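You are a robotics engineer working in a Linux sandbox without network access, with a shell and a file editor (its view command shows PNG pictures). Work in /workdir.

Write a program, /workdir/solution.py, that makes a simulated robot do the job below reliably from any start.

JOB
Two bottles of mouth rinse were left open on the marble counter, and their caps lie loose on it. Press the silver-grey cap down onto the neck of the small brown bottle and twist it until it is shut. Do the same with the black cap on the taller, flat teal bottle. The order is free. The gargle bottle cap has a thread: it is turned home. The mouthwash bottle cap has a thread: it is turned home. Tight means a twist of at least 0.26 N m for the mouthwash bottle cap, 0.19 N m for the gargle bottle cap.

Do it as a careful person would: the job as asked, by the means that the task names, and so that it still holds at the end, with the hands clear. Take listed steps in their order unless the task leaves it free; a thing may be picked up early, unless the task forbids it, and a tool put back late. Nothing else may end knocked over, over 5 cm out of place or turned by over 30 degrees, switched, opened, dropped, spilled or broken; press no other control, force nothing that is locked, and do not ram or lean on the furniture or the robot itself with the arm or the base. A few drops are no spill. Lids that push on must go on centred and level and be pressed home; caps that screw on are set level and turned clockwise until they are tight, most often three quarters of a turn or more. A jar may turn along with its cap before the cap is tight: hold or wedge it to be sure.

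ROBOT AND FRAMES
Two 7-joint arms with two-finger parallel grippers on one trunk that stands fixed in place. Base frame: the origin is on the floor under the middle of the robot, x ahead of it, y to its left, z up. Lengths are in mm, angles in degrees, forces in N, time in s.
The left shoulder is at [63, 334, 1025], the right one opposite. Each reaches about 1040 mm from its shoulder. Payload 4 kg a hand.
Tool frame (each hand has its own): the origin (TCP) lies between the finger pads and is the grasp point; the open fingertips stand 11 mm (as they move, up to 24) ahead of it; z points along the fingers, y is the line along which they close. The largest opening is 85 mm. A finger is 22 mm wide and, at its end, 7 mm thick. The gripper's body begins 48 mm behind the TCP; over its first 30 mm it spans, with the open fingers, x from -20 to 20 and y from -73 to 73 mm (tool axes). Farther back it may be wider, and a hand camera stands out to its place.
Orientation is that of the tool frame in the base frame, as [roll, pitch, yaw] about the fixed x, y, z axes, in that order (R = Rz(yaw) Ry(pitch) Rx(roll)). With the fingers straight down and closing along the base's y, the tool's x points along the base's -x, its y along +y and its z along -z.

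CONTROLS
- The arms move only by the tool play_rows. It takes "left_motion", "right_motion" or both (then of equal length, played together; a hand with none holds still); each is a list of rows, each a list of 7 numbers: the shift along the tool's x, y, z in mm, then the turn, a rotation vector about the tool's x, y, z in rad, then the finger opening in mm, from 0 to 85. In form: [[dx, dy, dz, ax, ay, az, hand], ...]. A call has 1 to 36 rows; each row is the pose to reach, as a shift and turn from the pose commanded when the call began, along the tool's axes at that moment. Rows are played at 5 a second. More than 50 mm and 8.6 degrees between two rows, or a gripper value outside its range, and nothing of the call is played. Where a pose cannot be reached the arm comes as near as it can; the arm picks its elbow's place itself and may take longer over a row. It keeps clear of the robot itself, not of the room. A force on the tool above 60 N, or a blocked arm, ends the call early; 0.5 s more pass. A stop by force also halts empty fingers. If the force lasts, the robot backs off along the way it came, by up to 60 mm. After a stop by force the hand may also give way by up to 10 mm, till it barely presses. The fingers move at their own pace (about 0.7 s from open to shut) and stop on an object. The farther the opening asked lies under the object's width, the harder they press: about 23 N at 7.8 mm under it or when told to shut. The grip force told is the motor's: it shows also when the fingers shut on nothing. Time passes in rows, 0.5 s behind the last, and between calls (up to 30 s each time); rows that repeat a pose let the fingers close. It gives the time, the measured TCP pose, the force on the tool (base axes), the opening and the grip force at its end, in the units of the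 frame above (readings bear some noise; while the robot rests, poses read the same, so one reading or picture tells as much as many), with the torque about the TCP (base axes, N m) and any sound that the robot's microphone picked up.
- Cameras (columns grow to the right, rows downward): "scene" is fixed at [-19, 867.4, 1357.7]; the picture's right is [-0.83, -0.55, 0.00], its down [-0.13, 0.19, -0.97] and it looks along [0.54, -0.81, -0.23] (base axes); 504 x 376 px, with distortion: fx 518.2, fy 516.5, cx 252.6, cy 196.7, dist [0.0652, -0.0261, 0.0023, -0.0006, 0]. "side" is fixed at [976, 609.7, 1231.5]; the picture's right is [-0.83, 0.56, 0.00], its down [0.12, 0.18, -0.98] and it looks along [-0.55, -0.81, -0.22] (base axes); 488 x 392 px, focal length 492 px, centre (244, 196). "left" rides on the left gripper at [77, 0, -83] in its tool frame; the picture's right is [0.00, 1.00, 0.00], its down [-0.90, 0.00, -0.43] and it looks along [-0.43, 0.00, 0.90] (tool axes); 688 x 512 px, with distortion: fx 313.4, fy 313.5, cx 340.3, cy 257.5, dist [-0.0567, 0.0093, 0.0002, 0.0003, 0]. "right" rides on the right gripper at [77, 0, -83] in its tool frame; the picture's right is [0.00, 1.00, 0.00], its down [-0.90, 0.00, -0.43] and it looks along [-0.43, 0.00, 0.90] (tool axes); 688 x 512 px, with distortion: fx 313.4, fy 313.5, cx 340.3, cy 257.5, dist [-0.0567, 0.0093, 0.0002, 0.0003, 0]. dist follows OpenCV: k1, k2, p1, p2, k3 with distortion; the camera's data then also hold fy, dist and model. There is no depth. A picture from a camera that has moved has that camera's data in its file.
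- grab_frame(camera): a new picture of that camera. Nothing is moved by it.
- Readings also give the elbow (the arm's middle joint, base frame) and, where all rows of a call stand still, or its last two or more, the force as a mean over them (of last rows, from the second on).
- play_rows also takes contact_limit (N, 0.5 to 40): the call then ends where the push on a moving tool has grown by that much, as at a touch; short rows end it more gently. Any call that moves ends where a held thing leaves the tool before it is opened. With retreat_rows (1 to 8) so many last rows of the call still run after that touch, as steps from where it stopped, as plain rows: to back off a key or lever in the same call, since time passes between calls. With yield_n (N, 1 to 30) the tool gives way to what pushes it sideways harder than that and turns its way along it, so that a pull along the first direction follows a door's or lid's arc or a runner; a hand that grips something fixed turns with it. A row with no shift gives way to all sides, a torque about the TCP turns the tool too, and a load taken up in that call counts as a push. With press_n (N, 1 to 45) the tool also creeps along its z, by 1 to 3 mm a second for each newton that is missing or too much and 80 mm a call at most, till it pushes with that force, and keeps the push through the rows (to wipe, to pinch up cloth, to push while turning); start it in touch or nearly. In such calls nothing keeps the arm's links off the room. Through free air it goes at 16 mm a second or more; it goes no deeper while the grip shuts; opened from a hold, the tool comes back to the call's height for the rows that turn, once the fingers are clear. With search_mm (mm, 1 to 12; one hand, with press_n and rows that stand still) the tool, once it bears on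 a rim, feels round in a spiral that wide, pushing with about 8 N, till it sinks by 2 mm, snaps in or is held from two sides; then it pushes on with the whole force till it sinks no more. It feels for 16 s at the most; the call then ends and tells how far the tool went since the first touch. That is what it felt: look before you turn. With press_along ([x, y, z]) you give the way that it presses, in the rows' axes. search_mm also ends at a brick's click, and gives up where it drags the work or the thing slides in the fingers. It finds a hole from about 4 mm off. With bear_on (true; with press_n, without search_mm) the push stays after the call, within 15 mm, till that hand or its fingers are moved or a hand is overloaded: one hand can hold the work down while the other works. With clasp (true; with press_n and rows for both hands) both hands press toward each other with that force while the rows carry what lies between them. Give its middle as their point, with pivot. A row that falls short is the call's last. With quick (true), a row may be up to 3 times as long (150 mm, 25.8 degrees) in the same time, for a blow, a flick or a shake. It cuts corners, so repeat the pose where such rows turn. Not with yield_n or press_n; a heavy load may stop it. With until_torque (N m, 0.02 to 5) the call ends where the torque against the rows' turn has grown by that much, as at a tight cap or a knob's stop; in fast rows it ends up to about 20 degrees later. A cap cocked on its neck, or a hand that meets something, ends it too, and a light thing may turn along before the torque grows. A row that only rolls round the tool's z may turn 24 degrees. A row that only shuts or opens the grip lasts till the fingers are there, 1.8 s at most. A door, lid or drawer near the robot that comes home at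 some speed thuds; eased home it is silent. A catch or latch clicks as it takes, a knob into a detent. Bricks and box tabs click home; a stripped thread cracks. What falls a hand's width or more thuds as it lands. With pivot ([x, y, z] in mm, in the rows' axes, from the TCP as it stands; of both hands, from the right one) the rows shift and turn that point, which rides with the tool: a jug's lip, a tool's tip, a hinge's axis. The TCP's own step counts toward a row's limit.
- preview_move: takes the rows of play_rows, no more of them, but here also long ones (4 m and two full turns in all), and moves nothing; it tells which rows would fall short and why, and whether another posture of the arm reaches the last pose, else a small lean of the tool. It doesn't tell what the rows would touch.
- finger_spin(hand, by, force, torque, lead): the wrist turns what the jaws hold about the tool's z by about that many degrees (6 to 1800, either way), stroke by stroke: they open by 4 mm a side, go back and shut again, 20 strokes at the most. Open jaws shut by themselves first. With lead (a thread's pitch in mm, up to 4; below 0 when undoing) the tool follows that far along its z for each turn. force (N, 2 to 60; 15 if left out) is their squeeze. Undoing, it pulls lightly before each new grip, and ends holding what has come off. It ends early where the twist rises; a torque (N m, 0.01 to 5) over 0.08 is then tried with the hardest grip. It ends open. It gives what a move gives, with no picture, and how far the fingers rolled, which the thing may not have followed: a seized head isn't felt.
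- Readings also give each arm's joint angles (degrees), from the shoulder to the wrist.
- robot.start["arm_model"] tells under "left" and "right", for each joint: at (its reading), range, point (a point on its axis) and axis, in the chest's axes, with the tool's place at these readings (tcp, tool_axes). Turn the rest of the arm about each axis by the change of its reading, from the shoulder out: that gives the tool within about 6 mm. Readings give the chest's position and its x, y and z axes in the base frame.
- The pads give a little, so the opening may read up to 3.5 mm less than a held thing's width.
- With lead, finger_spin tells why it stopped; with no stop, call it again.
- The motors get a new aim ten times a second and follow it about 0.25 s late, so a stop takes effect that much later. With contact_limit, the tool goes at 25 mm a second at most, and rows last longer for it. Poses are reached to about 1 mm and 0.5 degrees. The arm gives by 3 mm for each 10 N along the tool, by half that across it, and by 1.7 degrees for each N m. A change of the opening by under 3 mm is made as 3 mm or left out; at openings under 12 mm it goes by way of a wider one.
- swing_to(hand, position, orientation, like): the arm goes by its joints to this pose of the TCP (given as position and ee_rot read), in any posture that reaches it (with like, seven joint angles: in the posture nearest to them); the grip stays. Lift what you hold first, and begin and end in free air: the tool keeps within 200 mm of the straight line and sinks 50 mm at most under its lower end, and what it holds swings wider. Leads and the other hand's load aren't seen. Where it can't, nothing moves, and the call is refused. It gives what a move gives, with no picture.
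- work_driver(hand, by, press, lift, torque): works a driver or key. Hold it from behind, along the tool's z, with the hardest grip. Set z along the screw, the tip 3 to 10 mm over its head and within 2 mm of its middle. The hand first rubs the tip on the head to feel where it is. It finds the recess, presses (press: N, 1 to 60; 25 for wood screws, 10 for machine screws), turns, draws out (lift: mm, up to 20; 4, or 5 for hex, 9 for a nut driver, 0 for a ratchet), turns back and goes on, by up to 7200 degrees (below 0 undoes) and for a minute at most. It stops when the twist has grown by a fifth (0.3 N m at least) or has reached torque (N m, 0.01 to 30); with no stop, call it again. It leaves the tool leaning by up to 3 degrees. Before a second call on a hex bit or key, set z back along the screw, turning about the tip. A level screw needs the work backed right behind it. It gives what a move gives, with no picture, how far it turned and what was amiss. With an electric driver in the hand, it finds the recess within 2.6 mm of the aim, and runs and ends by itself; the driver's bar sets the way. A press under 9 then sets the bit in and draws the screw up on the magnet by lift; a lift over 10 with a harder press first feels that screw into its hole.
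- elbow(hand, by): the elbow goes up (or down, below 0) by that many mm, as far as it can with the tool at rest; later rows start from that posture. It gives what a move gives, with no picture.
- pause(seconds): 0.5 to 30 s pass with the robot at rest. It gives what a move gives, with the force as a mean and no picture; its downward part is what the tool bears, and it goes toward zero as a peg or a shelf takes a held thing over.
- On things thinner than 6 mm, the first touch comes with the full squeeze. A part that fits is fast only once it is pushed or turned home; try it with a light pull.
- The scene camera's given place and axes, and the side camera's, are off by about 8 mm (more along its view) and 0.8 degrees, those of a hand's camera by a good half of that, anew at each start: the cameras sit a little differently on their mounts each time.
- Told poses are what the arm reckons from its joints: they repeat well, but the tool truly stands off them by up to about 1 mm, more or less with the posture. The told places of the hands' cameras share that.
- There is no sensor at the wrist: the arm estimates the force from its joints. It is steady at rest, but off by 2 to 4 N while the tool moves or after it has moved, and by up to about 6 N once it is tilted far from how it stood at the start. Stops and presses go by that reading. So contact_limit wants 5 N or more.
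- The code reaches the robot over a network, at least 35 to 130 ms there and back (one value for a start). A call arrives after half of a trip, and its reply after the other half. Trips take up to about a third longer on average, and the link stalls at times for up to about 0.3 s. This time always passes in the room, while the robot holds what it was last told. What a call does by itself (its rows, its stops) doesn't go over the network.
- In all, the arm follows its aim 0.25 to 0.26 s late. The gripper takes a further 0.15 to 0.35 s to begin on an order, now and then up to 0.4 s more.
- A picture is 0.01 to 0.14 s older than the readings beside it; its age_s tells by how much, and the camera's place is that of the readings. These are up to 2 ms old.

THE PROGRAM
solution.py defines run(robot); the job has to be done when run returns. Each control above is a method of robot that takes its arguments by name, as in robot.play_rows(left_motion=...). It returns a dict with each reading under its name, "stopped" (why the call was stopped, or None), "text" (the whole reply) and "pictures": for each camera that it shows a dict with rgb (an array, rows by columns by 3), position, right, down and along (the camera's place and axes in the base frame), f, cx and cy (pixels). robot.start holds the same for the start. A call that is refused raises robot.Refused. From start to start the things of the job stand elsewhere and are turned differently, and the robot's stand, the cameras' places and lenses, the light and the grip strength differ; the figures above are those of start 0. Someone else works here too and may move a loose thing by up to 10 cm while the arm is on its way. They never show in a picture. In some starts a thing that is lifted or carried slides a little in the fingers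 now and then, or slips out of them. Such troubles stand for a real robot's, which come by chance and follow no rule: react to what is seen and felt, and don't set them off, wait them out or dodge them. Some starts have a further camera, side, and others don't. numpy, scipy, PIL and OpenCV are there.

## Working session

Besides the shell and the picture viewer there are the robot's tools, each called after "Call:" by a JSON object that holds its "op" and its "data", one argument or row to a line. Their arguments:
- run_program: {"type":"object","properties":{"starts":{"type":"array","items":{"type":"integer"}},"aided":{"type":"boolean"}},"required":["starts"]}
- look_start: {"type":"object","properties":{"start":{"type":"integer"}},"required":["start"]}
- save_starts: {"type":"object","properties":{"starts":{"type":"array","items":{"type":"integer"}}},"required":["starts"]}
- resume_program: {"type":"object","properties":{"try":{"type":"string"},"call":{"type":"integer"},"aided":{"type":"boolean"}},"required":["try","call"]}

Start 0 reads:
time: 0.0
left_position: [350.5, 136.6, 1190.6]
left_ee_rot: [180.0, 0.0, -180.0]
left_force: [0.0, 0.0, 0.0]
left_moment: [0.0, 0.0, 0.0]
left_gripper_width: 85.1
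left_gripper_force: 0.0
left_joint angles: [33.6, 5.4, 0.2, 74.3, 0.0, 100.3, 146.6]
left_elbow: [95.9, 313.1, 1443.9]
right_position: [350.6, -136.0, 1227.4]
right_ee_rot: [-180.0, 0.0, 180.0]
right_force: [0.0, 0.0, 0.0]
right_moment: [0.0, 0.0, 0.0]
right_gripper_width: 85.1
right_gripper_force: 0.0
right_joint angles: [25.8, 7.1, -9.5, 65.5, 1.2, 107.5, 145.2]
right_elbow: [108.1, -313.0, 1441.9]
chest position: [0.0, -0.2, 1024.9]
chest axes: [[1.0, -0.0004, 0.0], [0.0004, 1.0, 0.0], [0.0, 0.0, 1.0]]
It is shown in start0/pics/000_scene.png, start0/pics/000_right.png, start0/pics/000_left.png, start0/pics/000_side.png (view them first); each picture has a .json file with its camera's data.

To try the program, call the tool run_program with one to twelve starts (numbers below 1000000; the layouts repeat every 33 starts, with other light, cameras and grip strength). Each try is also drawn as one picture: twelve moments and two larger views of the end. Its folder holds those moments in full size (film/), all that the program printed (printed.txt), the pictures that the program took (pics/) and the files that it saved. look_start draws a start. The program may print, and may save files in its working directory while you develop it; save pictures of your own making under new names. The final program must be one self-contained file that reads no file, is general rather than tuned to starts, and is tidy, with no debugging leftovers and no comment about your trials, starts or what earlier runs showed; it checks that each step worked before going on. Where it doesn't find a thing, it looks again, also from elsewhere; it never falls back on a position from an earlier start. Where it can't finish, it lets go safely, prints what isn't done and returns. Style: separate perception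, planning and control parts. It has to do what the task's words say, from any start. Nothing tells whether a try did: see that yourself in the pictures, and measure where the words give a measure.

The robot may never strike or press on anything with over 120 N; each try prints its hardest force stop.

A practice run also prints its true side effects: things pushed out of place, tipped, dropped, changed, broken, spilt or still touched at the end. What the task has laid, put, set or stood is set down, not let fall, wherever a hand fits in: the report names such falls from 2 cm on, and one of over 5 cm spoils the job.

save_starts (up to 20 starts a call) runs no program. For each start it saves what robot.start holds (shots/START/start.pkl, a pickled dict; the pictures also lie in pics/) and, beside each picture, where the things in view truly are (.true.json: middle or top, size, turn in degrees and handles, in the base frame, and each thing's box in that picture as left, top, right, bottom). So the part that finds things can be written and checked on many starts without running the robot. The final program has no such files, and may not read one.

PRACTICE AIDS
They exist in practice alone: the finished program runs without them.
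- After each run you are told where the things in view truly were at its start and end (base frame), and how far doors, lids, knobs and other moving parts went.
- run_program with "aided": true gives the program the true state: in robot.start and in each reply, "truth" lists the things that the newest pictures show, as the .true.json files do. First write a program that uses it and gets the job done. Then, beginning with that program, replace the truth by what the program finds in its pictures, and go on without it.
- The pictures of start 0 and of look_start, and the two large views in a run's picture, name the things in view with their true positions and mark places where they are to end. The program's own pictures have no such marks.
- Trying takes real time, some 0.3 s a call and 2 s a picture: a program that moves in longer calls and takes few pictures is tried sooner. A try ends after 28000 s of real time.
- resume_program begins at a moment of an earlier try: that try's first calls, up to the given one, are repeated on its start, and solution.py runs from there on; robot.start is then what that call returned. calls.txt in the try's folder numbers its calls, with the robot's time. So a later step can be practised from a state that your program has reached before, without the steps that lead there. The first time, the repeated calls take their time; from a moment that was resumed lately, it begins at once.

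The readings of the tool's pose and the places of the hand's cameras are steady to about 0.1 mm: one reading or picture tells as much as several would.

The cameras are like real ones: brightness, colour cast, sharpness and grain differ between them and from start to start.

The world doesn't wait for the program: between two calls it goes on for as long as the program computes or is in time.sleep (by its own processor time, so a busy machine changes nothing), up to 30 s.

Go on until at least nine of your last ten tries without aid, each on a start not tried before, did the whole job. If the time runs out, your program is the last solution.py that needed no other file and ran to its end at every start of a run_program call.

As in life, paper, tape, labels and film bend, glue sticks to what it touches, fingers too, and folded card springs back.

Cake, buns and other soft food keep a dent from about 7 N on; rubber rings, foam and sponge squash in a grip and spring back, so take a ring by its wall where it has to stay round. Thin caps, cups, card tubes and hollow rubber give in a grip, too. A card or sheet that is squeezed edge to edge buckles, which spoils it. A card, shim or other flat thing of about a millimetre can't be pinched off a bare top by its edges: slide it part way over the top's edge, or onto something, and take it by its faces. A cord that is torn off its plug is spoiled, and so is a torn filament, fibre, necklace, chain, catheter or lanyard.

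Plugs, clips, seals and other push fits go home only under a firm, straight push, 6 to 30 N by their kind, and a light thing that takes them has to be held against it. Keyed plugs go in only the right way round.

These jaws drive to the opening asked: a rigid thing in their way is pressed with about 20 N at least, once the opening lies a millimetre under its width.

```bash
cd /workdir; ls -laR . | head -50; cat start0/pics/*.json; nproc; free -g; python3 -c "import cv2, scipy, numpy; print(cv2.__version__, scipy.__version__, numpy.__version__)"; pip list 2>/dev/null
```

```text
.:
total 16
drwxr-xr-x  4 agent agent 4096 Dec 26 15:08 .
drwxr-xr-x 22 root  root  4096 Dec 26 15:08 ..
drwxr-xr-x  2 agent agent 4096 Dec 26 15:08 pics
drwxr-xr-x  3 agent agent 4096 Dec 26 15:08 start0

./pics:
total 8
drwxr-xr-x 2 agent agent 4096 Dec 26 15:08 .
drwxr-xr-x 4 agent agent 4096 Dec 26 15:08 ..

./start0:
total 12
drwxr-xr-x 3 agent agent 4096 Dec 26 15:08 .
drwxr-xr-x 4 agent agent 4096 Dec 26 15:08 ..
drwxr-xr-x 2 agent agent 4096 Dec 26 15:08 pics

./start0/pics:
total 1540
drwxr-xr-x 2 agent agent   4096 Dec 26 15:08 .
drwxr-xr-x 3 agent agent   4096 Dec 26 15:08 ..
-rw-r--r-- 1 agent agent    268 Jan  1  1970 000_left.json
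-rw-r--r-- 1 agent agent 496539 Jan  1  1970 000_left.png
-rw-r--r-- 1 agent agent    272 Jan  1  1970 000_right.json
-rw-r--r-- 1 agent agent 466124 Jan  1  1970 000_right.png
-rw-r--r-- 1 agent agent    276 Jan  1  1970 000_scene.json
-rw-r--r-- 1 agent agent 265088 Jan  1  1970 000_scene.png
-rw-r--r-- 1 agent agent    195 Jan  1  1970 000_side.json
-rw-r--r-- 1 agent agent 315880 Jan  1  1970 000_side.png
{"position": [273.4, 135.6, 1274.5], "right": [-0.0008, 1.0, 0.0017], "down": [0.9025, 0.0, 0.4307], "along": [0.4307, 0.0018, -0.9025], "f": 313.4, "cx": 340.3, "cy": 257.5, "fy": 313.5, "dist": [-0.0567, 0.0093, 0.0002, 0.0003, 0], "model": "radial", "age_s": 0.021}{"position": [274.3, -135.8, 1310.3], "right": [-0.0006, 1.0, 0.0017], "down": [0.9029, -0.0002, 0.4298], "along": [0.4298, 0.0018, -0.9029], "f": 313.4, "cx": 340.3, "cy": 257.5, "fy": 313.5, "dist": [-0.0567, 0.0093, 0.0002, 0.0003, 0], "model": "radial", "age_s": 0.02}{"position": [-19.0, 867.4, 1357.7], "right": [-0.8336, -0.5523, 0.0], "down": [-0.1281, 0.1933, -0.9728], "along": [0.5373, -0.8109, -0.2319], "f": 518.2, "cx": 252.6, "cy": 196.7, "fy": 516.5, "dist": [0.0652, -0.0261, 0.0023, -0.0006, 0], "model": "radial", "age_s": 0.024}{"position": [976.0, 609.7, 1231.5], "right": [-0.8255, 0.5644, 0.0], "down": [0.1249, 0.1827, -0.9752], "along": [-0.5504, -0.805, -0.2214], "f": 492.3, "cx": 244.0, "cy": 196.0, "age_s": 0.015}2
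               total        used        free      shared  buff/cache   available
Mem:               3           0           3           0           0           3
Swap:              0           0           0
4.12.0 1.16.1 2.3.5
```

View /workdir/start0/pics/000_scene.png

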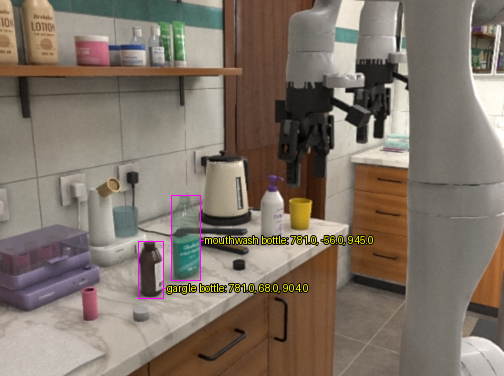

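View /workdir/start0/pics/000_right.png

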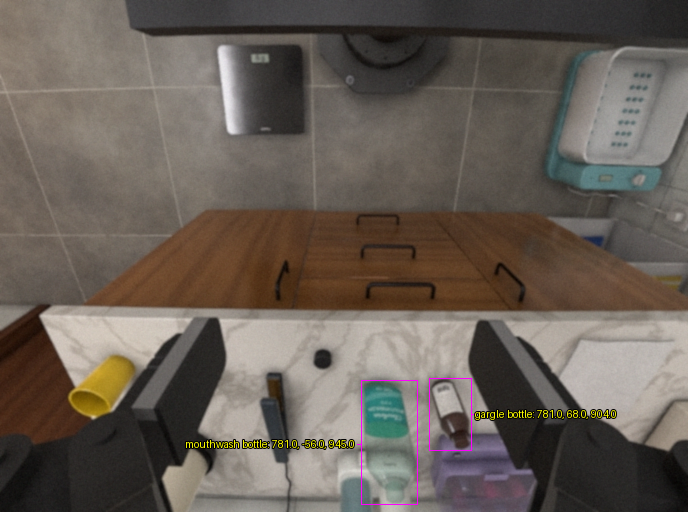

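View /workdir/start0/pics/000_left.png

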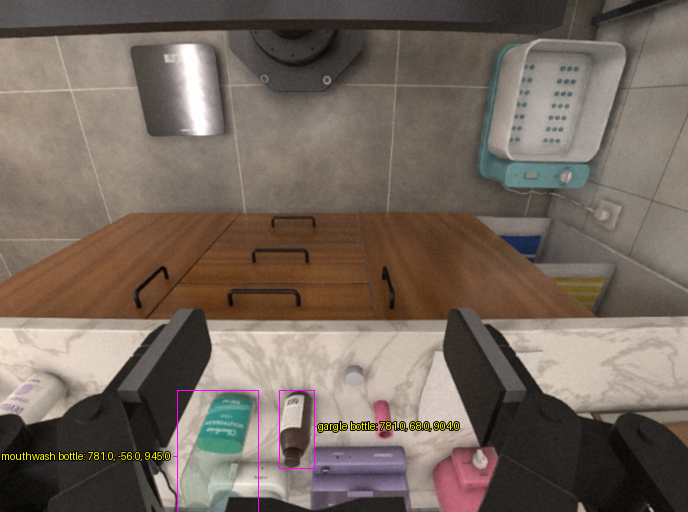

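View /workdir/start0/pics/000_side.png

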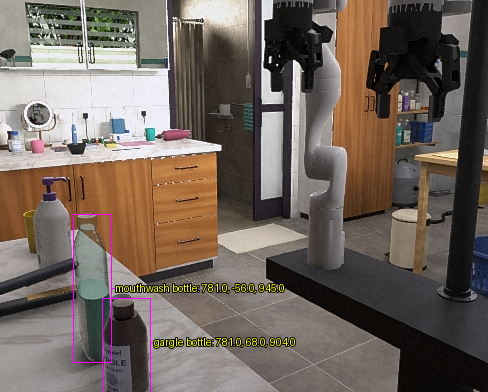

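Call:
{"op": "save_starts", "data": {
  "starts": [0,1,2,3,4,5,6,7,8,9,10,11,12,13,14,15,16,17,18,19]
}}

```text
shots/0: start.pkl, pics/000_scene.true.json, pics/000_right.true.json, pics/000_left.true.json, pics/000_side.true.json
shots/1: start.pkl, pics/000_scene.true.json, pics/000_right.true.json, pics/000_left.true.json, pics/000_side.true.json
shots/2: start.pkl, pics/000_scene.true.json, pics/000_right.true.json, pics/000_left.true.json, pics/000_side.true.json
shots/3: start.pkl, pics/000_scene.true.json, pics/000_right.true.json, pics/000_left.true.json, pics/000_side.true.json
shots/4: start.pkl, pics/000_scene.true.json, pics/000_right.true.json, pics/000_left.true.json, pics/000_side.true.json
shots/5: start.pkl, pics/000_scene.true.json, pics/000_right.true.json, pics/000_left.true.json, pics/000_side.true.json
shots/6: start.pkl, pics/000_scene.true.json, pics/000_right.true.json, pics/000_left.true.json, pics/000_side.true.json
shots/7: start.pkl, pics/000_scene.true.json, pics/000_right.true.json, pics/000_left.true.json, pics/000_side.true.json
shots/8: start.pkl, pics/000_scene.true.json, pics/000_right.true.json, pics/000_left.true.json, pics/000_side.true.json
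shots/9: start.pkl, pics/000_scene.true.json, pics/000_right.true.json, pics/000_left.true.json, pics/000_side.true.json
shots/10: start.pkl, pics/000_scene.true.json, pics/000_right.true.json, pics/000_left.true.json, pics/000_side.true.json
shots/11: start.pkl, pics/000_scene.true.json, pics/000_right.true.json, pics/000_left.true.json, pics/000_side.true.json
shots/12: start.pkl, pics/000_scene.true.json, pics/000_right.true.json, pics/000_left.true.json, pics/000_side.true.json
shots/13: start.pkl, pics/000_scene.true.json, pics/000_right.true.json, pics/000_left.true.json, pics/000_side.true.json
shots/14: start.pkl, pics/000_scene.true.json, pics/000_right.true.json, pics/000_left.true.json, pics/000_side.true.json
shots/15: start.pkl, pics/000_scene.true.json, pics/000_right.true.json, pics/000_left.true.json, pics/000_side.true.json
shots/16: start.pkl, pics/000_scene.true.json, pics/000_right.true.json, pics/000_left.true.json, pics/000_side.true.json
shots/17: start.pkl, pics/000_scene.true.json, pics/000_right.true.json, pics/000_left.true.json, pics/000_side.true.json
shots/18: start.pkl, pics/000_scene.true.json, pics/000_right.true.json, pics/000_left.true.json, pics/000_side.true.json
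shots/19: start.pkl, pics/000_scene.true.json, pics/000_right.true.json, pics/000_left.true.json, pics/000_side.true.json
```

```bash
cd /workdir; ls shots/0 shots/0/pics; for f in shots/0/pics/*.true.json; do echo $f; cat $f; echo; done; python3 -c "
import pickle
d=pickle.load(open('shots/0/start.pkl','rb'))
for k,v in d.items():
    if k=='pictures':
        for c,p in v.items(): print(c,{a:(b if a!='rgb' else b.shape) for a,b in p.items()})
    else: print(k,repr(v))
"
```

```text
shots/0:
pics
start.pkl

shots/0/pics:
000_left.json
000_left.png
000_left.true.json
000_right.json
000_right.png
000_right.true.json
000_scene.json
000_scene.png
000_scene.true.json
000_side.json
000_side.png
000_side.true.json
shots/0/pics/000_left.true.json
{"time_s": 0.0, "things": [{"name": "gargle bottle", "centre": [781.0, 68.0, 904.0], "size": [54.0, 54.0, 108.0], "yaw": 112.0, "tilt": 0, "foot_top_z": [850.0, 958.0], "box": [279, 390, 314, 468]}, {"name": "mouthwash bottle", "centre": [781.0, -56.0, 945.0], "size": [80.0, 42.0, 190.0], "yaw": -97.0, "tilt": 0, "foot_top_z": [850.0, 1040.0], "box": [177, 390, 258, 527]}]}
shots/0/pics/000_right.true.json
{"time_s": 0.0, "things": [{"name": "gargle bottle", "centre": [781.0, 68.0, 904.0], "size": [54.0, 54.0, 108.0], "yaw": 112.0, "tilt": 0, "foot_top_z": [850.0, 958.0], "box": [429, 378, 471, 450]}, {"name": "mouthwash bottle", "centre": [781.0, -56.0, 945.0], "size": [80.0, 42.0, 190.0], "yaw": -97.0, "tilt": 0, "foot_top_z": [850.0, 1040.0], "box": [361, 380, 417, 504]}]}
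shots/0/pics/000_scene.true.json
{"time_s": 0.0, "things": [{"name": "gargle bottle", "centre": [781.0, 68.0, 904.0], "size": [54.0, 54.0, 108.0], "yaw": 112.0, "tilt": 0, "foot_top_z": [850.0, 958.0], "box": [138, 241, 163, 298]}, {"name": "mouthwash bottle", "centre": [781.0, -56.0, 945.0], "size": [80.0, 42.0, 190.0], "yaw": -97.0, "tilt": 0, "foot_top_z": [850.0, 1040.0], "box": [171, 195, 200, 280]}]}
shots/0/pics/000_side.true.json
{"time_s": 0.0, "things": [{"name": "gargle bottle", "centre": [781.0, 68.0, 904.0], "size": [54.0, 54.0, 108.0], "yaw": 112.0, "tilt": 0, "foot_top_z": [850.0, 958.0], "box": [102, 298, 150, 392]}, {"name": "mouthwash bottle", "centre": [781.0, -56.0, 945.0], "size": [80.0, 42.0, 190.0], "yaw": -97.0, "tilt": 0, "foot_top_z": [850.0, 1040.0], "box": [73, 214, 111, 362]}]}
stopped None
text 'time: 0.0\nleft_position: [350.5, 136.6, 1190.6]\nleft_ee_rot: [180.0, 0.0, -180.0]\nleft_force: [0.0, 0.0, 0.0]\nleft_moment: [0.0, 0.0, 0.0]\nleft_gripper_width: 85.1\nleft_gripper_force: 0.0\nleft_joint angles: [33.6, 5.4, 0.2, 74.3, 0.0, 100.3, 146.6]\nleft_elbow: [95.9, 313.1, 1443.9]\nright_position: [350.6, -136.0, 1227.4]\nright_ee_rot: [-180.0, 0.0, 180.0]\nright_force: [0.0, 0.0, 0.0]\nright_moment: [0.0, 0.0, 0.0]\nright_gripper_width: 85.1\nright_gripper_force: 0.0\nright_joint angles: [25.8, 7.1, -9.5, 65.5, 1.2, 107.5, 145.2]\nright_elbow: [108.1, -313.0, 1441.9]\nchest position: [0.0, -0.2, 1024.9]\nchest axes: [[1.0, -0.0004, 0.0], [0.0004, 1.0, 0.0], [0.0, 0.0, 1.0]]'
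time 0.0
left_position [350.5, 136.6, 1190.6]
left_ee_rot [180.0, 0.0, -180.0]
left_force [0.0, 0.0, 0.0]
left_moment [0.0, 0.0, 0.0]
left_gripper_width 85.1
left_gripper_force 0.0
left_joint angles [33.6, 5.4, 0.2, 74.3, 0.0, 100.3, 146.6]
left_elbow [95.9, 313.1, 1443.9]
right_position [350.6, -136.0, 1227.4]
right_ee_rot [-180.0, 0.0, 180.0]
right_force [0.0, 0.0, 0.0]
right_moment [0.0, 0.0, 0.0]
right_gripper_width 85.1
right_gripper_force 0.0
right_joint angles [25.8, 7.1, -9.5, 65.5, 1.2, 107.5, 145.2]
right_elbow [108.1, -313.0, 1441.9]
chest position [0.0, -0.2, 1024.9]
chest axes [[1.0, -0.0004, 0.0], [0.0004, 1.0, 0.0], [0.0, 0.0, 1.0]]
scene {'position': array([ -19. ,  867.4, 1357.7]), 'right': array([-0.8336, -0.5523,  0.    ]), 'down': array([-0.1281,  0.1933, -0.9728]), 'along': array([ 0.5373, -0.8109, -0.2319]), 'f': 518.2, 'cx': 252.6, 'cy': 196.7, 'fy': 516.5, 'dist': array([ 0.0652, -0.0261,  0.0023, -0.0006,  0.    ]), 'model': 'radial', 'age_s': 0.024, 'rgb': (376, 504, 3)}
right {'position': array([ 274.3, -135.8, 1310.3]), 'right': array([-6.0e-04,  1.0e+00,  1.7e-03]), 'down': array([ 9.029e-01, -2.000e-04,  4.298e-01]), 'along': array([ 0.4298,  0.0018, -0.9029]), 'f': 313.4, 'cx': 340.3, 'cy': 257.5, 'fy': 313.5, 'dist': array([-0.0567,  0.0093,  0.0002,  0.0003,  0.    ]), 'model': 'radial', 'age_s': 0.02, 'rgb': (512, 688, 3)}
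left {'position': array([ 273.4,  135.6, 1274.5]), 'right': array([-8.0e-04,  1.0e+00,  1.7e-03]), 'down': array([0.9025, 0.    , 0.4307]), 'along': array([ 0.4307,  0.0018, -0.9025]), 'f': 313.4, 'cx': 340.3, 'cy': 257.5, 'fy': 313.5, 'dist': array([-0.0567,  0.0093,  0.0002,  0.0003,  0.    ]), 'model': 'radial', 'age_s': 0.021, 'rgb': (512, 688, 3)}
side {'position': array([ 976. ,  609.7, 1231.5]), 'right': array([-0.8255,  0.5644,  0.    ]), 'down': array([ 0.1249,  0.1827, -0.9752]), 'along': array([-0.5504, -0.805 , -0.2214]), 'f': 492.3, 'cx': 244.0, 'cy': 196.0, 'age_s': 0.015, 'rgb': (392, 488, 3)}
arm_model {'left': {'at': [33.57, 5.36, 0.18, 74.29, -0.02, 100.3, 146.6], 'range': [[-175.0, 175.0], [-126.0, 126.0], [-175.0, 175.0], [2.0, 145.0], [-175.0, 175.0], [-117.0, 117.0], [-175.0, 175.0]], 'point': [[60.0, 330.0, -128.4], [63.0, 334.5, 0.0], [82.9, 328.9, 209.5], [95.7, 312.7, 418.9], [263.4, 194.6, 456.4], [350.3, 137.1, 475.4], [350.3, 136.8, 308.0]], 'axis': [[0.0, 0.0, -1.0], [0.553, 0.8332, 0.0], [0.0778, -0.0517, 0.9956], [0.5504, 0.8349, 0.0003], [0.8213, -0.5415, 0.1797], [0.5504, 0.8349, -0.0001], [0.0007, -0.0005, -1.0]], 'slides': [False, False, False, False, False, False, False], 'tcp': [350.4, 136.7, 165.9], 'tool_axes': [[-1.0, 0.0, -0.0007], [0.0, 1.0, -0.0005], [0.0007, -0.0005, -1.0]]}, 'right': {'at': [25.78, 7.15, -9.48, 65.48, 1.23, 107.5, 145.17], 'range': [[-175.0, 175.0], [-126.0, 126.0], [-175.0, 175.0], [2.0, 145.0], [-175.0, 175.0], [-117.0, 117.0], [-175.0, 175.0]], 'point': [[60.0, -330.0, -128.4], [62.3, -334.8, 0.0], [88.7, -329.2, 208.7], [108.6, -312.6, 417.6], [268.1, -193.9, 480.3], [351.0, -136.0, 512.1], [350.8, -136.0, 344.7]], 'axis': [[0.0, 0.0, 1.0], [-0.4349, 0.9005, 0.0], [-0.112, -0.0541, -0.9922], [-0.5761, 0.8171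, 0.0205], [-0.7831, -0.5447, -0.3002], [-0.571, 0.821, -0.0001], [0.0004, 0.0003, 1.0]], 'slides': [False, False, False, False, False, False, False], 'tcp': [350.8, -136.0, 202.6], 'tool_axes': [[-1.0, 0.0003, 0.0004], [0.0003, 1.0, -0.0003], [-0.0004, -0.0003, -1.0]]}}
```

```bash
cd /workdir; mkdir -p tools view; cat > tools/sheet.py <<'EOF'
import sys, pickle, numpy as np, cv2, json
def sheet(imgs, cols, path, scale=1.0):
    h=max(i.shape[0] for i in imgs); w=max(i.shape[1] for i in imgs)
    rows=(len(imgs)+cols-1)//cols
    S=np.zeros((rows*h,cols*w,3),np.uint8)
    for k,i in enumerate(imgs):
        r,c=divmod(k,cols); S[r*h:r*h+i.shape[0],c*w:c*w+i.shape[1]]=i
    if scale!=1: S=cv2.resize(S,None,fx=scale,fy=scale,interpolation=cv2.INTER_AREA if scale<1 else cv2.INTER_CUBIC)
    cv2.imwrite(path,S)
EOF
python3 - <<'EOF'
import sys; sys.path.insert(0,'tools')
from sheet import *
import glob
ims=[];ims2=[]
for s in range(20):
    d=pickle.load(open(f'shots/{s}/start.pkl','rb'))
    th={}
    for f in glob.glob(f'shots/{s}/pics/*.true.json'):
        for t in json.load(open(f))['things']: th[t['name']]=t
    print(s, d['left_position'],d['right_position'],d['chest position'],d['pictures']['scene']['position'],d['pictures']['left']['f'],d['pictures']['left']['rgb'].shape)
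    for n,t in th.items(): print('    ',n,t['centre'],t['size'],t['yaw'],t['foot_top_z'])
    im=d['pictures']['scene']['rgb'][:,:,::-1].copy()
    cv2.putText(im,str(s),(5,20),0,0.7,(0,255,255),2); ims.append(im)
    im=d['pictures']['left']['rgb'][:,:,::-1].copy()
    cv2.putText(im,str(s),(5,20),0,0.7,(0,255,255),2); ims2.append(im)
sheet(ims[:12],4,'view/scene_a.png'); sheet(ims[12:],4,'view/scene_b.png')
sheet(ims2[:9],3,'view/left_a.png')
EOF
```

```text
0 [350.5, 136.6, 1190.6] [350.6, -136.0, 1227.4] [0.0, -0.2, 1024.9] [ -19.   867.4 1357.7] 313.4 (512, 688, 3)
     gargle bottle [781.0, 68.0, 904.0] [54.0, 54.0, 108.0] 112.0 [850.0, 958.0]
     mouthwash bottle [781.0, -56.0, 945.0] [80.0, 42.0, 190.0] -97.0 [850.0, 1040.0]
1 [429.3, 164.0, 1151.1] [358.4, -114.8, 1185.2] [-0.0, 0.2, 1024.8] [ -11.8  845.7 1389.6] 313.4 (512, 688, 3)
     gargle bottle [741.0, 80.0, 904.0] [54.0, 54.0, 108.0] 149.0 [850.0, 958.0]
     mouthwash bottle [729.0, -41.0, 945.0] [80.0, 42.0, 190.0] -2.0 [850.0, 1040.0]
     gargle bottle cap [660.0, 170.0, 860.0] [34.0, 33.0, 20.0] 180.0 [850.0, 870.0]
     heated roller [750.0, 225.0, 881.0] [30.0, 30.0, 62.0] 180.0 [850.0, 912.0]
     mouthwash bottle cap [650.0, -170.0, 860.0] [34.0, 33.0, 20.0] 180.0 [850.0, 870.0]
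2 [352.6, 131.8, 1193.6] [342.2, -157.8, 1190.2] [-0.0, -0.1, 1024.8] [ 151.  -614.7 1232. ] 313.4 (512, 688, 3)
     gargle bottle [722.0, 122.0, 904.0] [54.0, 54.0, 108.0] -131.0 [850.0, 958.0]
     mouthwash bottle [679.0, -38.0, 945.0] [80.0, 42.0, 190.0] -47.0 [850.0, 1040.0]
     mouthwash bottle cap [600.0, -170.0, 860.0] [34.0, 33.0, 20.0] 180.0 [850.0, 870.0]
     gargle bottle cap [610.0, 170.0, 860.0] [34.0, 33.0, 20.0] 180.0 [850.0, 870.0]Traceback (most recent call last):
  File "<stdin>", line 11, in <module>
KeyError: 'size'
```

View /workdir/view/scene_a.png

```text
The path /workdir/view/scene_a.png does not exist. Please provide a valid path.
```

```bash
cd /workdir; python3 - <<'EOF'
import sys; sys.path.insert(0,'tools')
from sheet import *
import glob
ims=[];ims2=[]
for s in range(20):
    d=pickle.load(open(f'shots/{s}/start.pkl','rb'))
    th={}
    for f in glob.glob(f'shots/{s}/pics/*.true.json'):
        for t in json.load(open(f))['things']: th[t['name']]=t
    print(s, d['left_position'],d['right_position'],list(d['pictures']),d['pictures']['scene']['position'],d['pictures']['left']['f'],d['pictures']['left']['rgb'].shape)
    for n,t in th.items(): 
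        if 'size' in t: print('    ',n,t['centre'],t['size'],t['yaw'],t['foot_top_z'])
        else: print('    ',t)
    im=d['pictures']['scene']['rgb'][:,:,::-1].copy()
    cv2.putText(im,str(s),(5,20),0,0.7,(0,255,255),2); ims.append(im)
    im=d['pictures']['left']['rgb'][:,:,::-1].copy()
    cv2.putText(im,str(s),(5,20),0,0.7,(0,255,255),2); ims2.append(im)
sheet(ims[:12],4,'view/scene_a.png'); sheet(ims[12:],4,'view/scene_b.png')
sheet(ims2[:9],3,'view/left_a.png')
EOF
```

```text
0 [350.5, 136.6, 1190.6] [350.6, -136.0, 1227.4] ['scene', 'right', 'left', 'side'] [ -19.   867.4 1357.7] 313.4 (512, 688, 3)
     gargle bottle [781.0, 68.0, 904.0] [54.0, 54.0, 108.0] 112.0 [850.0, 958.0]
     mouthwash bottle [781.0, -56.0, 945.0] [80.0, 42.0, 190.0] -97.0 [850.0, 1040.0]
1 [429.3, 164.0, 1151.1] [358.4, -114.8, 1185.2] ['scene', 'right', 'left', 'side'] [ -11.8  845.7 1389.6] 313.4 (512, 688, 3)
     gargle bottle [741.0, 80.0, 904.0] [54.0, 54.0, 108.0] 149.0 [850.0, 958.0]
     mouthwash bottle [729.0, -41.0, 945.0] [80.0, 42.0, 190.0] -2.0 [850.0, 1040.0]
     gargle bottle cap [660.0, 170.0, 860.0] [34.0, 33.0, 20.0] 180.0 [850.0, 870.0]
     heated roller [750.0, 225.0, 881.0] [30.0, 30.0, 62.0] 180.0 [850.0, 912.0]
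     mouthwash bottle cap [650.0, -170.0, 860.0] [34.0, 33.0, 20.0] 180.0 [850.0, 870.0]
2 [352.6, 131.8, 1193.6] [342.2, -157.8, 1190.2] ['scene', 'right', 'left', 'side'] [ 151.  -614.7 1232. ] 313.4 (512, 688, 3)
     gargle bottle [722.0, 122.0, 904.0] [54.0, 54.0, 108.0] -131.0 [850.0, 958.0]
     mouthwash bottle [679.0, -38.0, 945.0] [80.0, 42.0, 190.0] -47.0 [850.0, 1040.0]
     mouthwash bottle cap [600.0, -170.0, 860.0] [34.0, 33.0, 20.0] 180.0 [850.0, 870.0]
     gargle bottle cap [610.0, 170.0, 860.0] [34.0, 33.0, 20.0] 180.0 [850.0, 870.0]
     {'name': 'developer bottle pump', 'centre': [645.0, -415.0, 1044.0], 'handles': [[650.0, -415.0, 1050.0]], 'moves': 'slides', 'axis': [0.0, 0.0, -1.0], 'now': -0.0, 'shut_open': [0.0, 12.0]}
3 [339.0, 162.7, 1199.4] [415.9, -196.9, 1151.1] ['scene', 'right', 'left', 'side'] [ 325.6 -706.9 1267.3] 313.4 (512, 688, 3)
     gargle bottle [787.0, 106.0, 904.0] [54.0, 54.0, 108.0] 69.0 [850.0, 958.0]
     mouthwash bottle [773.0, -53.0, 945.0] [80.0, 42.0, 190.0] 105.0 [850.0, 1040.0]
     {'name': 'developer bottle pump', 'centre': [695.0, -415.0, 1044.0], 'handles': [[700.0, -415.0, 1050.0]], 'moves': 'slides', 'axis': [0.0, 0.0, -1.0], 'now': -0.0, 'shut_open': [0.0, 12.0]}
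     mouthwash bottle cap [650.0, -170.0, 860.0] [34.0, 33.0, 20.0] 180.0 [850.0, 870.0]
     developer bottle [700.0, -415.0, 934.0] [68.0, 68.0, 169.0] -90.0 [850.0, 1019.0]
4 [339.3, 162.7, 1182.7] [409.0, -210.3, 1151.2] ['scene', 'right', 'left', 'side'] [ 178.3 -794.  1768.2] 313.4 (512, 688, 3)
     gargle bottle [763.0, 73.0, 904.0] [54.0, 54.0, 108.0] -46.0 [850.0, 958.0]
     mouthwash bottle [762.0, -49.0, 945.0] [80.0, 42.0, 190.0] 124.0 [850.0, 1040.0]
     {'name': 'developer bottle pump', 'centre': [695.0, -415.0, 1044.0], 'handles': [[700.0, -415.0, 1050.0]], 'moves': 'slides', 'axis': [0.0, 0.0, -1.0], 'now': -0.0, 'shut_open': [0.0, 12.0]}
     mouthwash bottle cap [650.0, -170.0, 860.0] [34.0, 33.0, 20.0] 180.0 [850.0, 870.0]
     developer bottle [700.0, -415.0, 934.0] [68.0, 68.0, 169.0] -90.0 [850.0, 1019.0]
5 [336.4, 170.1, 1172.4] [354.2, -123.9, 1150.9] ['scene', 'right', 'left', 'side'] [1011.9  459.7 1541. ] 313.4 (512, 688, 3)
     gargle bottle [766.0, 103.0, 904.0] [54.0, 54.0, 108.0] 7.0 [850.0, 958.0]
     mouthwash bottle [816.0, -85.0, 945.0] [80.0, 42.0, 190.0] 151.0 [850.0, 1040.0]
6 [354.4, 126.2, 1151.3] [426.9, -170.6, 1152.0] ['scene', 'right', 'left', 'side'] [  91.8 -526.6 1334.5] 313.4 (512, 688, 3)
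     gargle bottle [788.0, 15.0, 904.0] [54.0, 54.0, 108.0] -119.0 [850.0, 958.0]
     mouthwash bottle [756.0, -115.0, 945.0] [80.0, 42.0, 190.0] 89.0 [850.0, 1040.0]
     mouthwash bottle cap [650.0, -220.0, 860.0] [34.0, 33.0, 20.0] 180.0 [850.0, 870.0]
     {'name': 'developer bottle pump', 'centre': [694.0, -465.0, 1044.0], 'handles': [[700.0, -465.0, 1050.0]], 'moves': 'slides', 'axis': [0.0, 0.0, -1.0], 'now': -0.0, 'shut_open': [0.0, 12.0]}
     gargle bottle cap [660.0, 120.0, 860.0] [34.0, 33.0, 20.0] 180.0 [850.0, 870.0]
7 [353.7, 128.6, 1151.3] [332.1, -176.8, 1225.1] ['scene', 'right', 'left', 'side'] [ 821.6  778.7 1782.7] 313.4 (512, 688, 3)
     gargle bottle [767.0, 64.0, 904.0] [54.0, 54.0, 108.0] -44.0 [850.0, 958.0]
     mouthwash bottle [753.0, -89.0, 945.0] [80.0, 42.0, 190.0] 167.0 [850.0, 1040.0]
     gargle bottle cap [660.0, 120.0, 860.0] [34.0, 33.0, 20.0] 180.0 [850.0, 870.0]
8 [429.1, 164.6, 1151.1] [327.2, -185.8, 1232.4] ['scene', 'right', 'left', 'side'] [ 324.6  690.7 1295.8] 313.4 (512, 688, 3)
     gargle bottle [745.0, 66.0, 904.0] [54.0, 54.0, 108.0] 105.0 [850.0, 958.0]
     mouthwash bottle [744.0, -113.0, 945.0] [80.0, 42.0, 190.0] -106.0 [850.0, 1040.0]
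     gargle bottle cap [660.0, 170.0, 860.0] [34.0, 33.0, 20.0] 180.0 [850.0, 870.0]
     heated roller [750.0, 225.0, 881.0] [30.0, 30.0, 62.0] 180.0 [850.0, 912.0]
9 [359.1, 113.2, 1151.3] [337.8, -167.0, 1205.0] ['scene', 'right', 'left', 'side'] [ 144.2 -595.7 1236. ] 313.4 (512, 688, 3)
     gargle bottle [782.0, 71.0, 904.0] [54.0, 54.0, 108.0] -98.0 [850.0, 958.0]
     mouthwash bottle [748.0, -107.0, 945.0] [80.0, 42.0, 190.0] 131.0 [850.0, 1040.0]
     gargle bottle cap [660.0, 170.0, 860.0] [34.0, 33.0, 20.0] 180.0 [850.0, 870.0]
10 [346.7, 146.3, 1205.4] [362.4, -101.8, 1192.5] ['scene', 'right', 'left', 'side'] [  -19.4 -1118.1  1885.6] 313.4 (512, 688, 3)
     gargle bottle [767.0, 98.0, 904.0] [54.0, 54.0, 108.0] 168.0 [850.0, 958.0]
     mouthwash bottle [716.0, -35.0, 945.0] [80.0, 42.0, 190.0] -62.0 [850.0, 1040.0]
     mouthwash bottle cap [650.0, -170.0, 860.0] [34.0, 33.0, 20.0] 180.0 [850.0, 870.0]
11 [352.1, 133.8, 1173.7] [336.1, -169.5, 1214.9] ['scene', 'right', 'left', 'side'] [ 851.   785.  1774.6] 313.4 (512, 688, 3)
     gargle bottle [700.0, 90.0, 904.0] [54.0, 54.0, 108.0] 180.0 [850.0, 958.0]
     mouthwash bottle [713.0, -43.0, 945.0] [80.0, 42.0, 190.0] 156.0 [850.0, 1040.0]
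     gargle bottle cap [610.0, 170.0, 860.0] [34.0, 33.0, 20.0] 180.0 [850.0, 870.0]
     {'name': 'developer bottle pump', 'centre': [645.0, -415.0, 1044.0], 'handles': [[650.0, -415.0, 1050.0]], 'moves': 'slides', 'axis': [0.0, 0.0, -1.0], 'now': -0.0, 'shut_open': [0.0, 12.0]}
     mouthwash bottle cap [600.0, -170.0, 860.0] [34.0, 33.0, 20.0] 180.0 [850.0, 870.0]
12 [342.4, 155.6, 1185.4] [427.8, -167.9, 1150.6] ['scene', 'right', 'left', 'side'] [ 513.9  613.7 1491.2] 313.4 (512, 688, 3)
     gargle bottle [764.0, 67.0, 904.0] [54.0, 54.0, 108.0] -142.0 [850.0, 958.0]
     mouthwash bottle [742.0, -108.0, 945.0] [80.0, 42.0, 190.0] 176.0 [850.0, 1040.0]
     mouthwash bottle cap [650.0, -170.0, 860.0] [34.0, 33.0, 20.0] 180.0 [850.0, 870.0]
     {'name': 'developer bottle pump', 'centre': [695.0, -415.0, 1044.0], 'handles': [[700.0, -415.0, 1050.0]], 'moves': 'slides', 'axis': [0.0, 0.0, -1.0], 'now': -0.0, 'shut_open': [0.0, 12.0]}
     developer bottle [700.0, -415.0, 934.0] [68.0, 68.0, 169.0] -90.0 [850.0, 1019.0]
13 [354.3, 127.0, 1151.2] [346.9, -147.0, 1180.7] ['scene', 'right', 'left', 'side'] [ 464.2  585.9 1532.9] 313.4 (512, 688, 3)
     gargle bottle [785.0, 107.0, 904.0] [54.0, 54.0, 108.0] 125.0 [850.0, 958.0]
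     mouthwash bottle [802.0, -58.0, 945.0] [80.0, 42.0, 190.0] 47.0 [850.0, 1040.0]
14 [351.0, 135.3, 1215.1] [345.5, -148.6, 1213.6] ['scene', 'right', 'left', 'side'] [ 271.5  670.7 1232.3] 313.4 (512, 688, 3)
     gargle bottle [815.0, 71.0, 904.0] [54.0, 54.0, 108.0] -70.0 [850.0, 958.0]
     mouthwash bottle [786.0, -118.0, 945.0] [80.0, 42.0, 190.0] 67.0 [850.0, 1040.0]
15 [356.0, 122.5, 1150.9] [323.3, -191.5, 1197.7] ['scene', 'right', 'left', 'side'] [ 303.6 -717.3 1254.1] 313.4 (512, 688, 3)
     gargle bottle [724.0, 61.0, 904.0] [54.0, 54.0, 108.0] 158.0 [850.0, 958.0]
     mouthwash bottle [767.0, -118.0, 945.0] [80.0, 42.0, 190.0] -65.0 [850.0, 1040.0]
     gargle bottle cap [660.0, 120.0, 860.0] [34.0, 33.0, 20.0] 180.0 [850.0, 870.0]
16 [359.3, 110.7, 1183.5] [333.4, -174.3, 1184.3] ['scene', 'right', 'left', 'side'] [  97.9 -575.8 1311.3] 313.4 (512, 688, 3)
     gargle bottle [749.0, 12.0, 904.0] [54.0, 54.0, 108.0] -79.0 [850.0, 958.0]
     mouthwash bottle [760.0, -146.0, 945.0] [80.0, 42.0, 190.0] -86.0 [850.0, 1040.0]
     gargle bottle cap [660.0, 120.0, 860.0] [34.0, 33.0, 20.0] 180.0 [850.0, 870.0]
17 [428.4, 166.8, 1151.4] [328.8, -182.1, 1230.0] ['scene', 'right', 'left', 'side'] [ 793.2  616.6 1461.5] 313.4 (512, 688, 3)
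     gargle bottle [810.0, 64.0, 904.0] [54.0, 54.0, 108.0] 102.0 [850.0, 958.0]
     mouthwash bottle [769.0, -140.0, 945.0] [80.0, 42.0, 190.0] 142.0 [850.0, 1040.0]
     gargle bottle cap [710.0, 120.0, 860.0] [34.0, 33.0, 20.0] 180.0 [850.0, 870.0]
18 [355.6, 122.8, 1150.5] [355.6, -120.9, 1151.0] ['scene', 'right', 'left', 'side'] [  72.5 -734.2 1692.4] 313.4 (512, 688, 3)
     gargle bottle [766.0, 66.0, 904.0] [54.0, 54.0, 108.0] -73.0 [850.0, 958.0]
     mouthwash bottle [762.0, -38.0, 945.0] [80.0, 42.0, 190.0] 120.0 [850.0, 1040.0]
     mouthwash bottle cap [650.0, -170.0, 860.0] [34.0, 33.0, 20.0] 180.0 [850.0, 870.0]
     gargle bottle cap [660.0, 170.0, 860.0] [34.0, 33.0, 20.0] 180.0 [850.0, 870.0]
19 [351.9, 132.0, 1151.9] [360.7, -106.2, 1151.1] ['scene', 'right', 'left', 'side'] [ 217.2  627.4 1254.5] 313.4 (512, 688, 3)
     gargle bottle [799.0, 125.0, 904.0] [54.0, 54.0, 108.0] 123.0 [850.0, 958.0]
     mouthwash bottle [814.0, -49.0, 945.0] [80.0, 42.0, 190.0] -174.0 [850.0, 1040.0]
```

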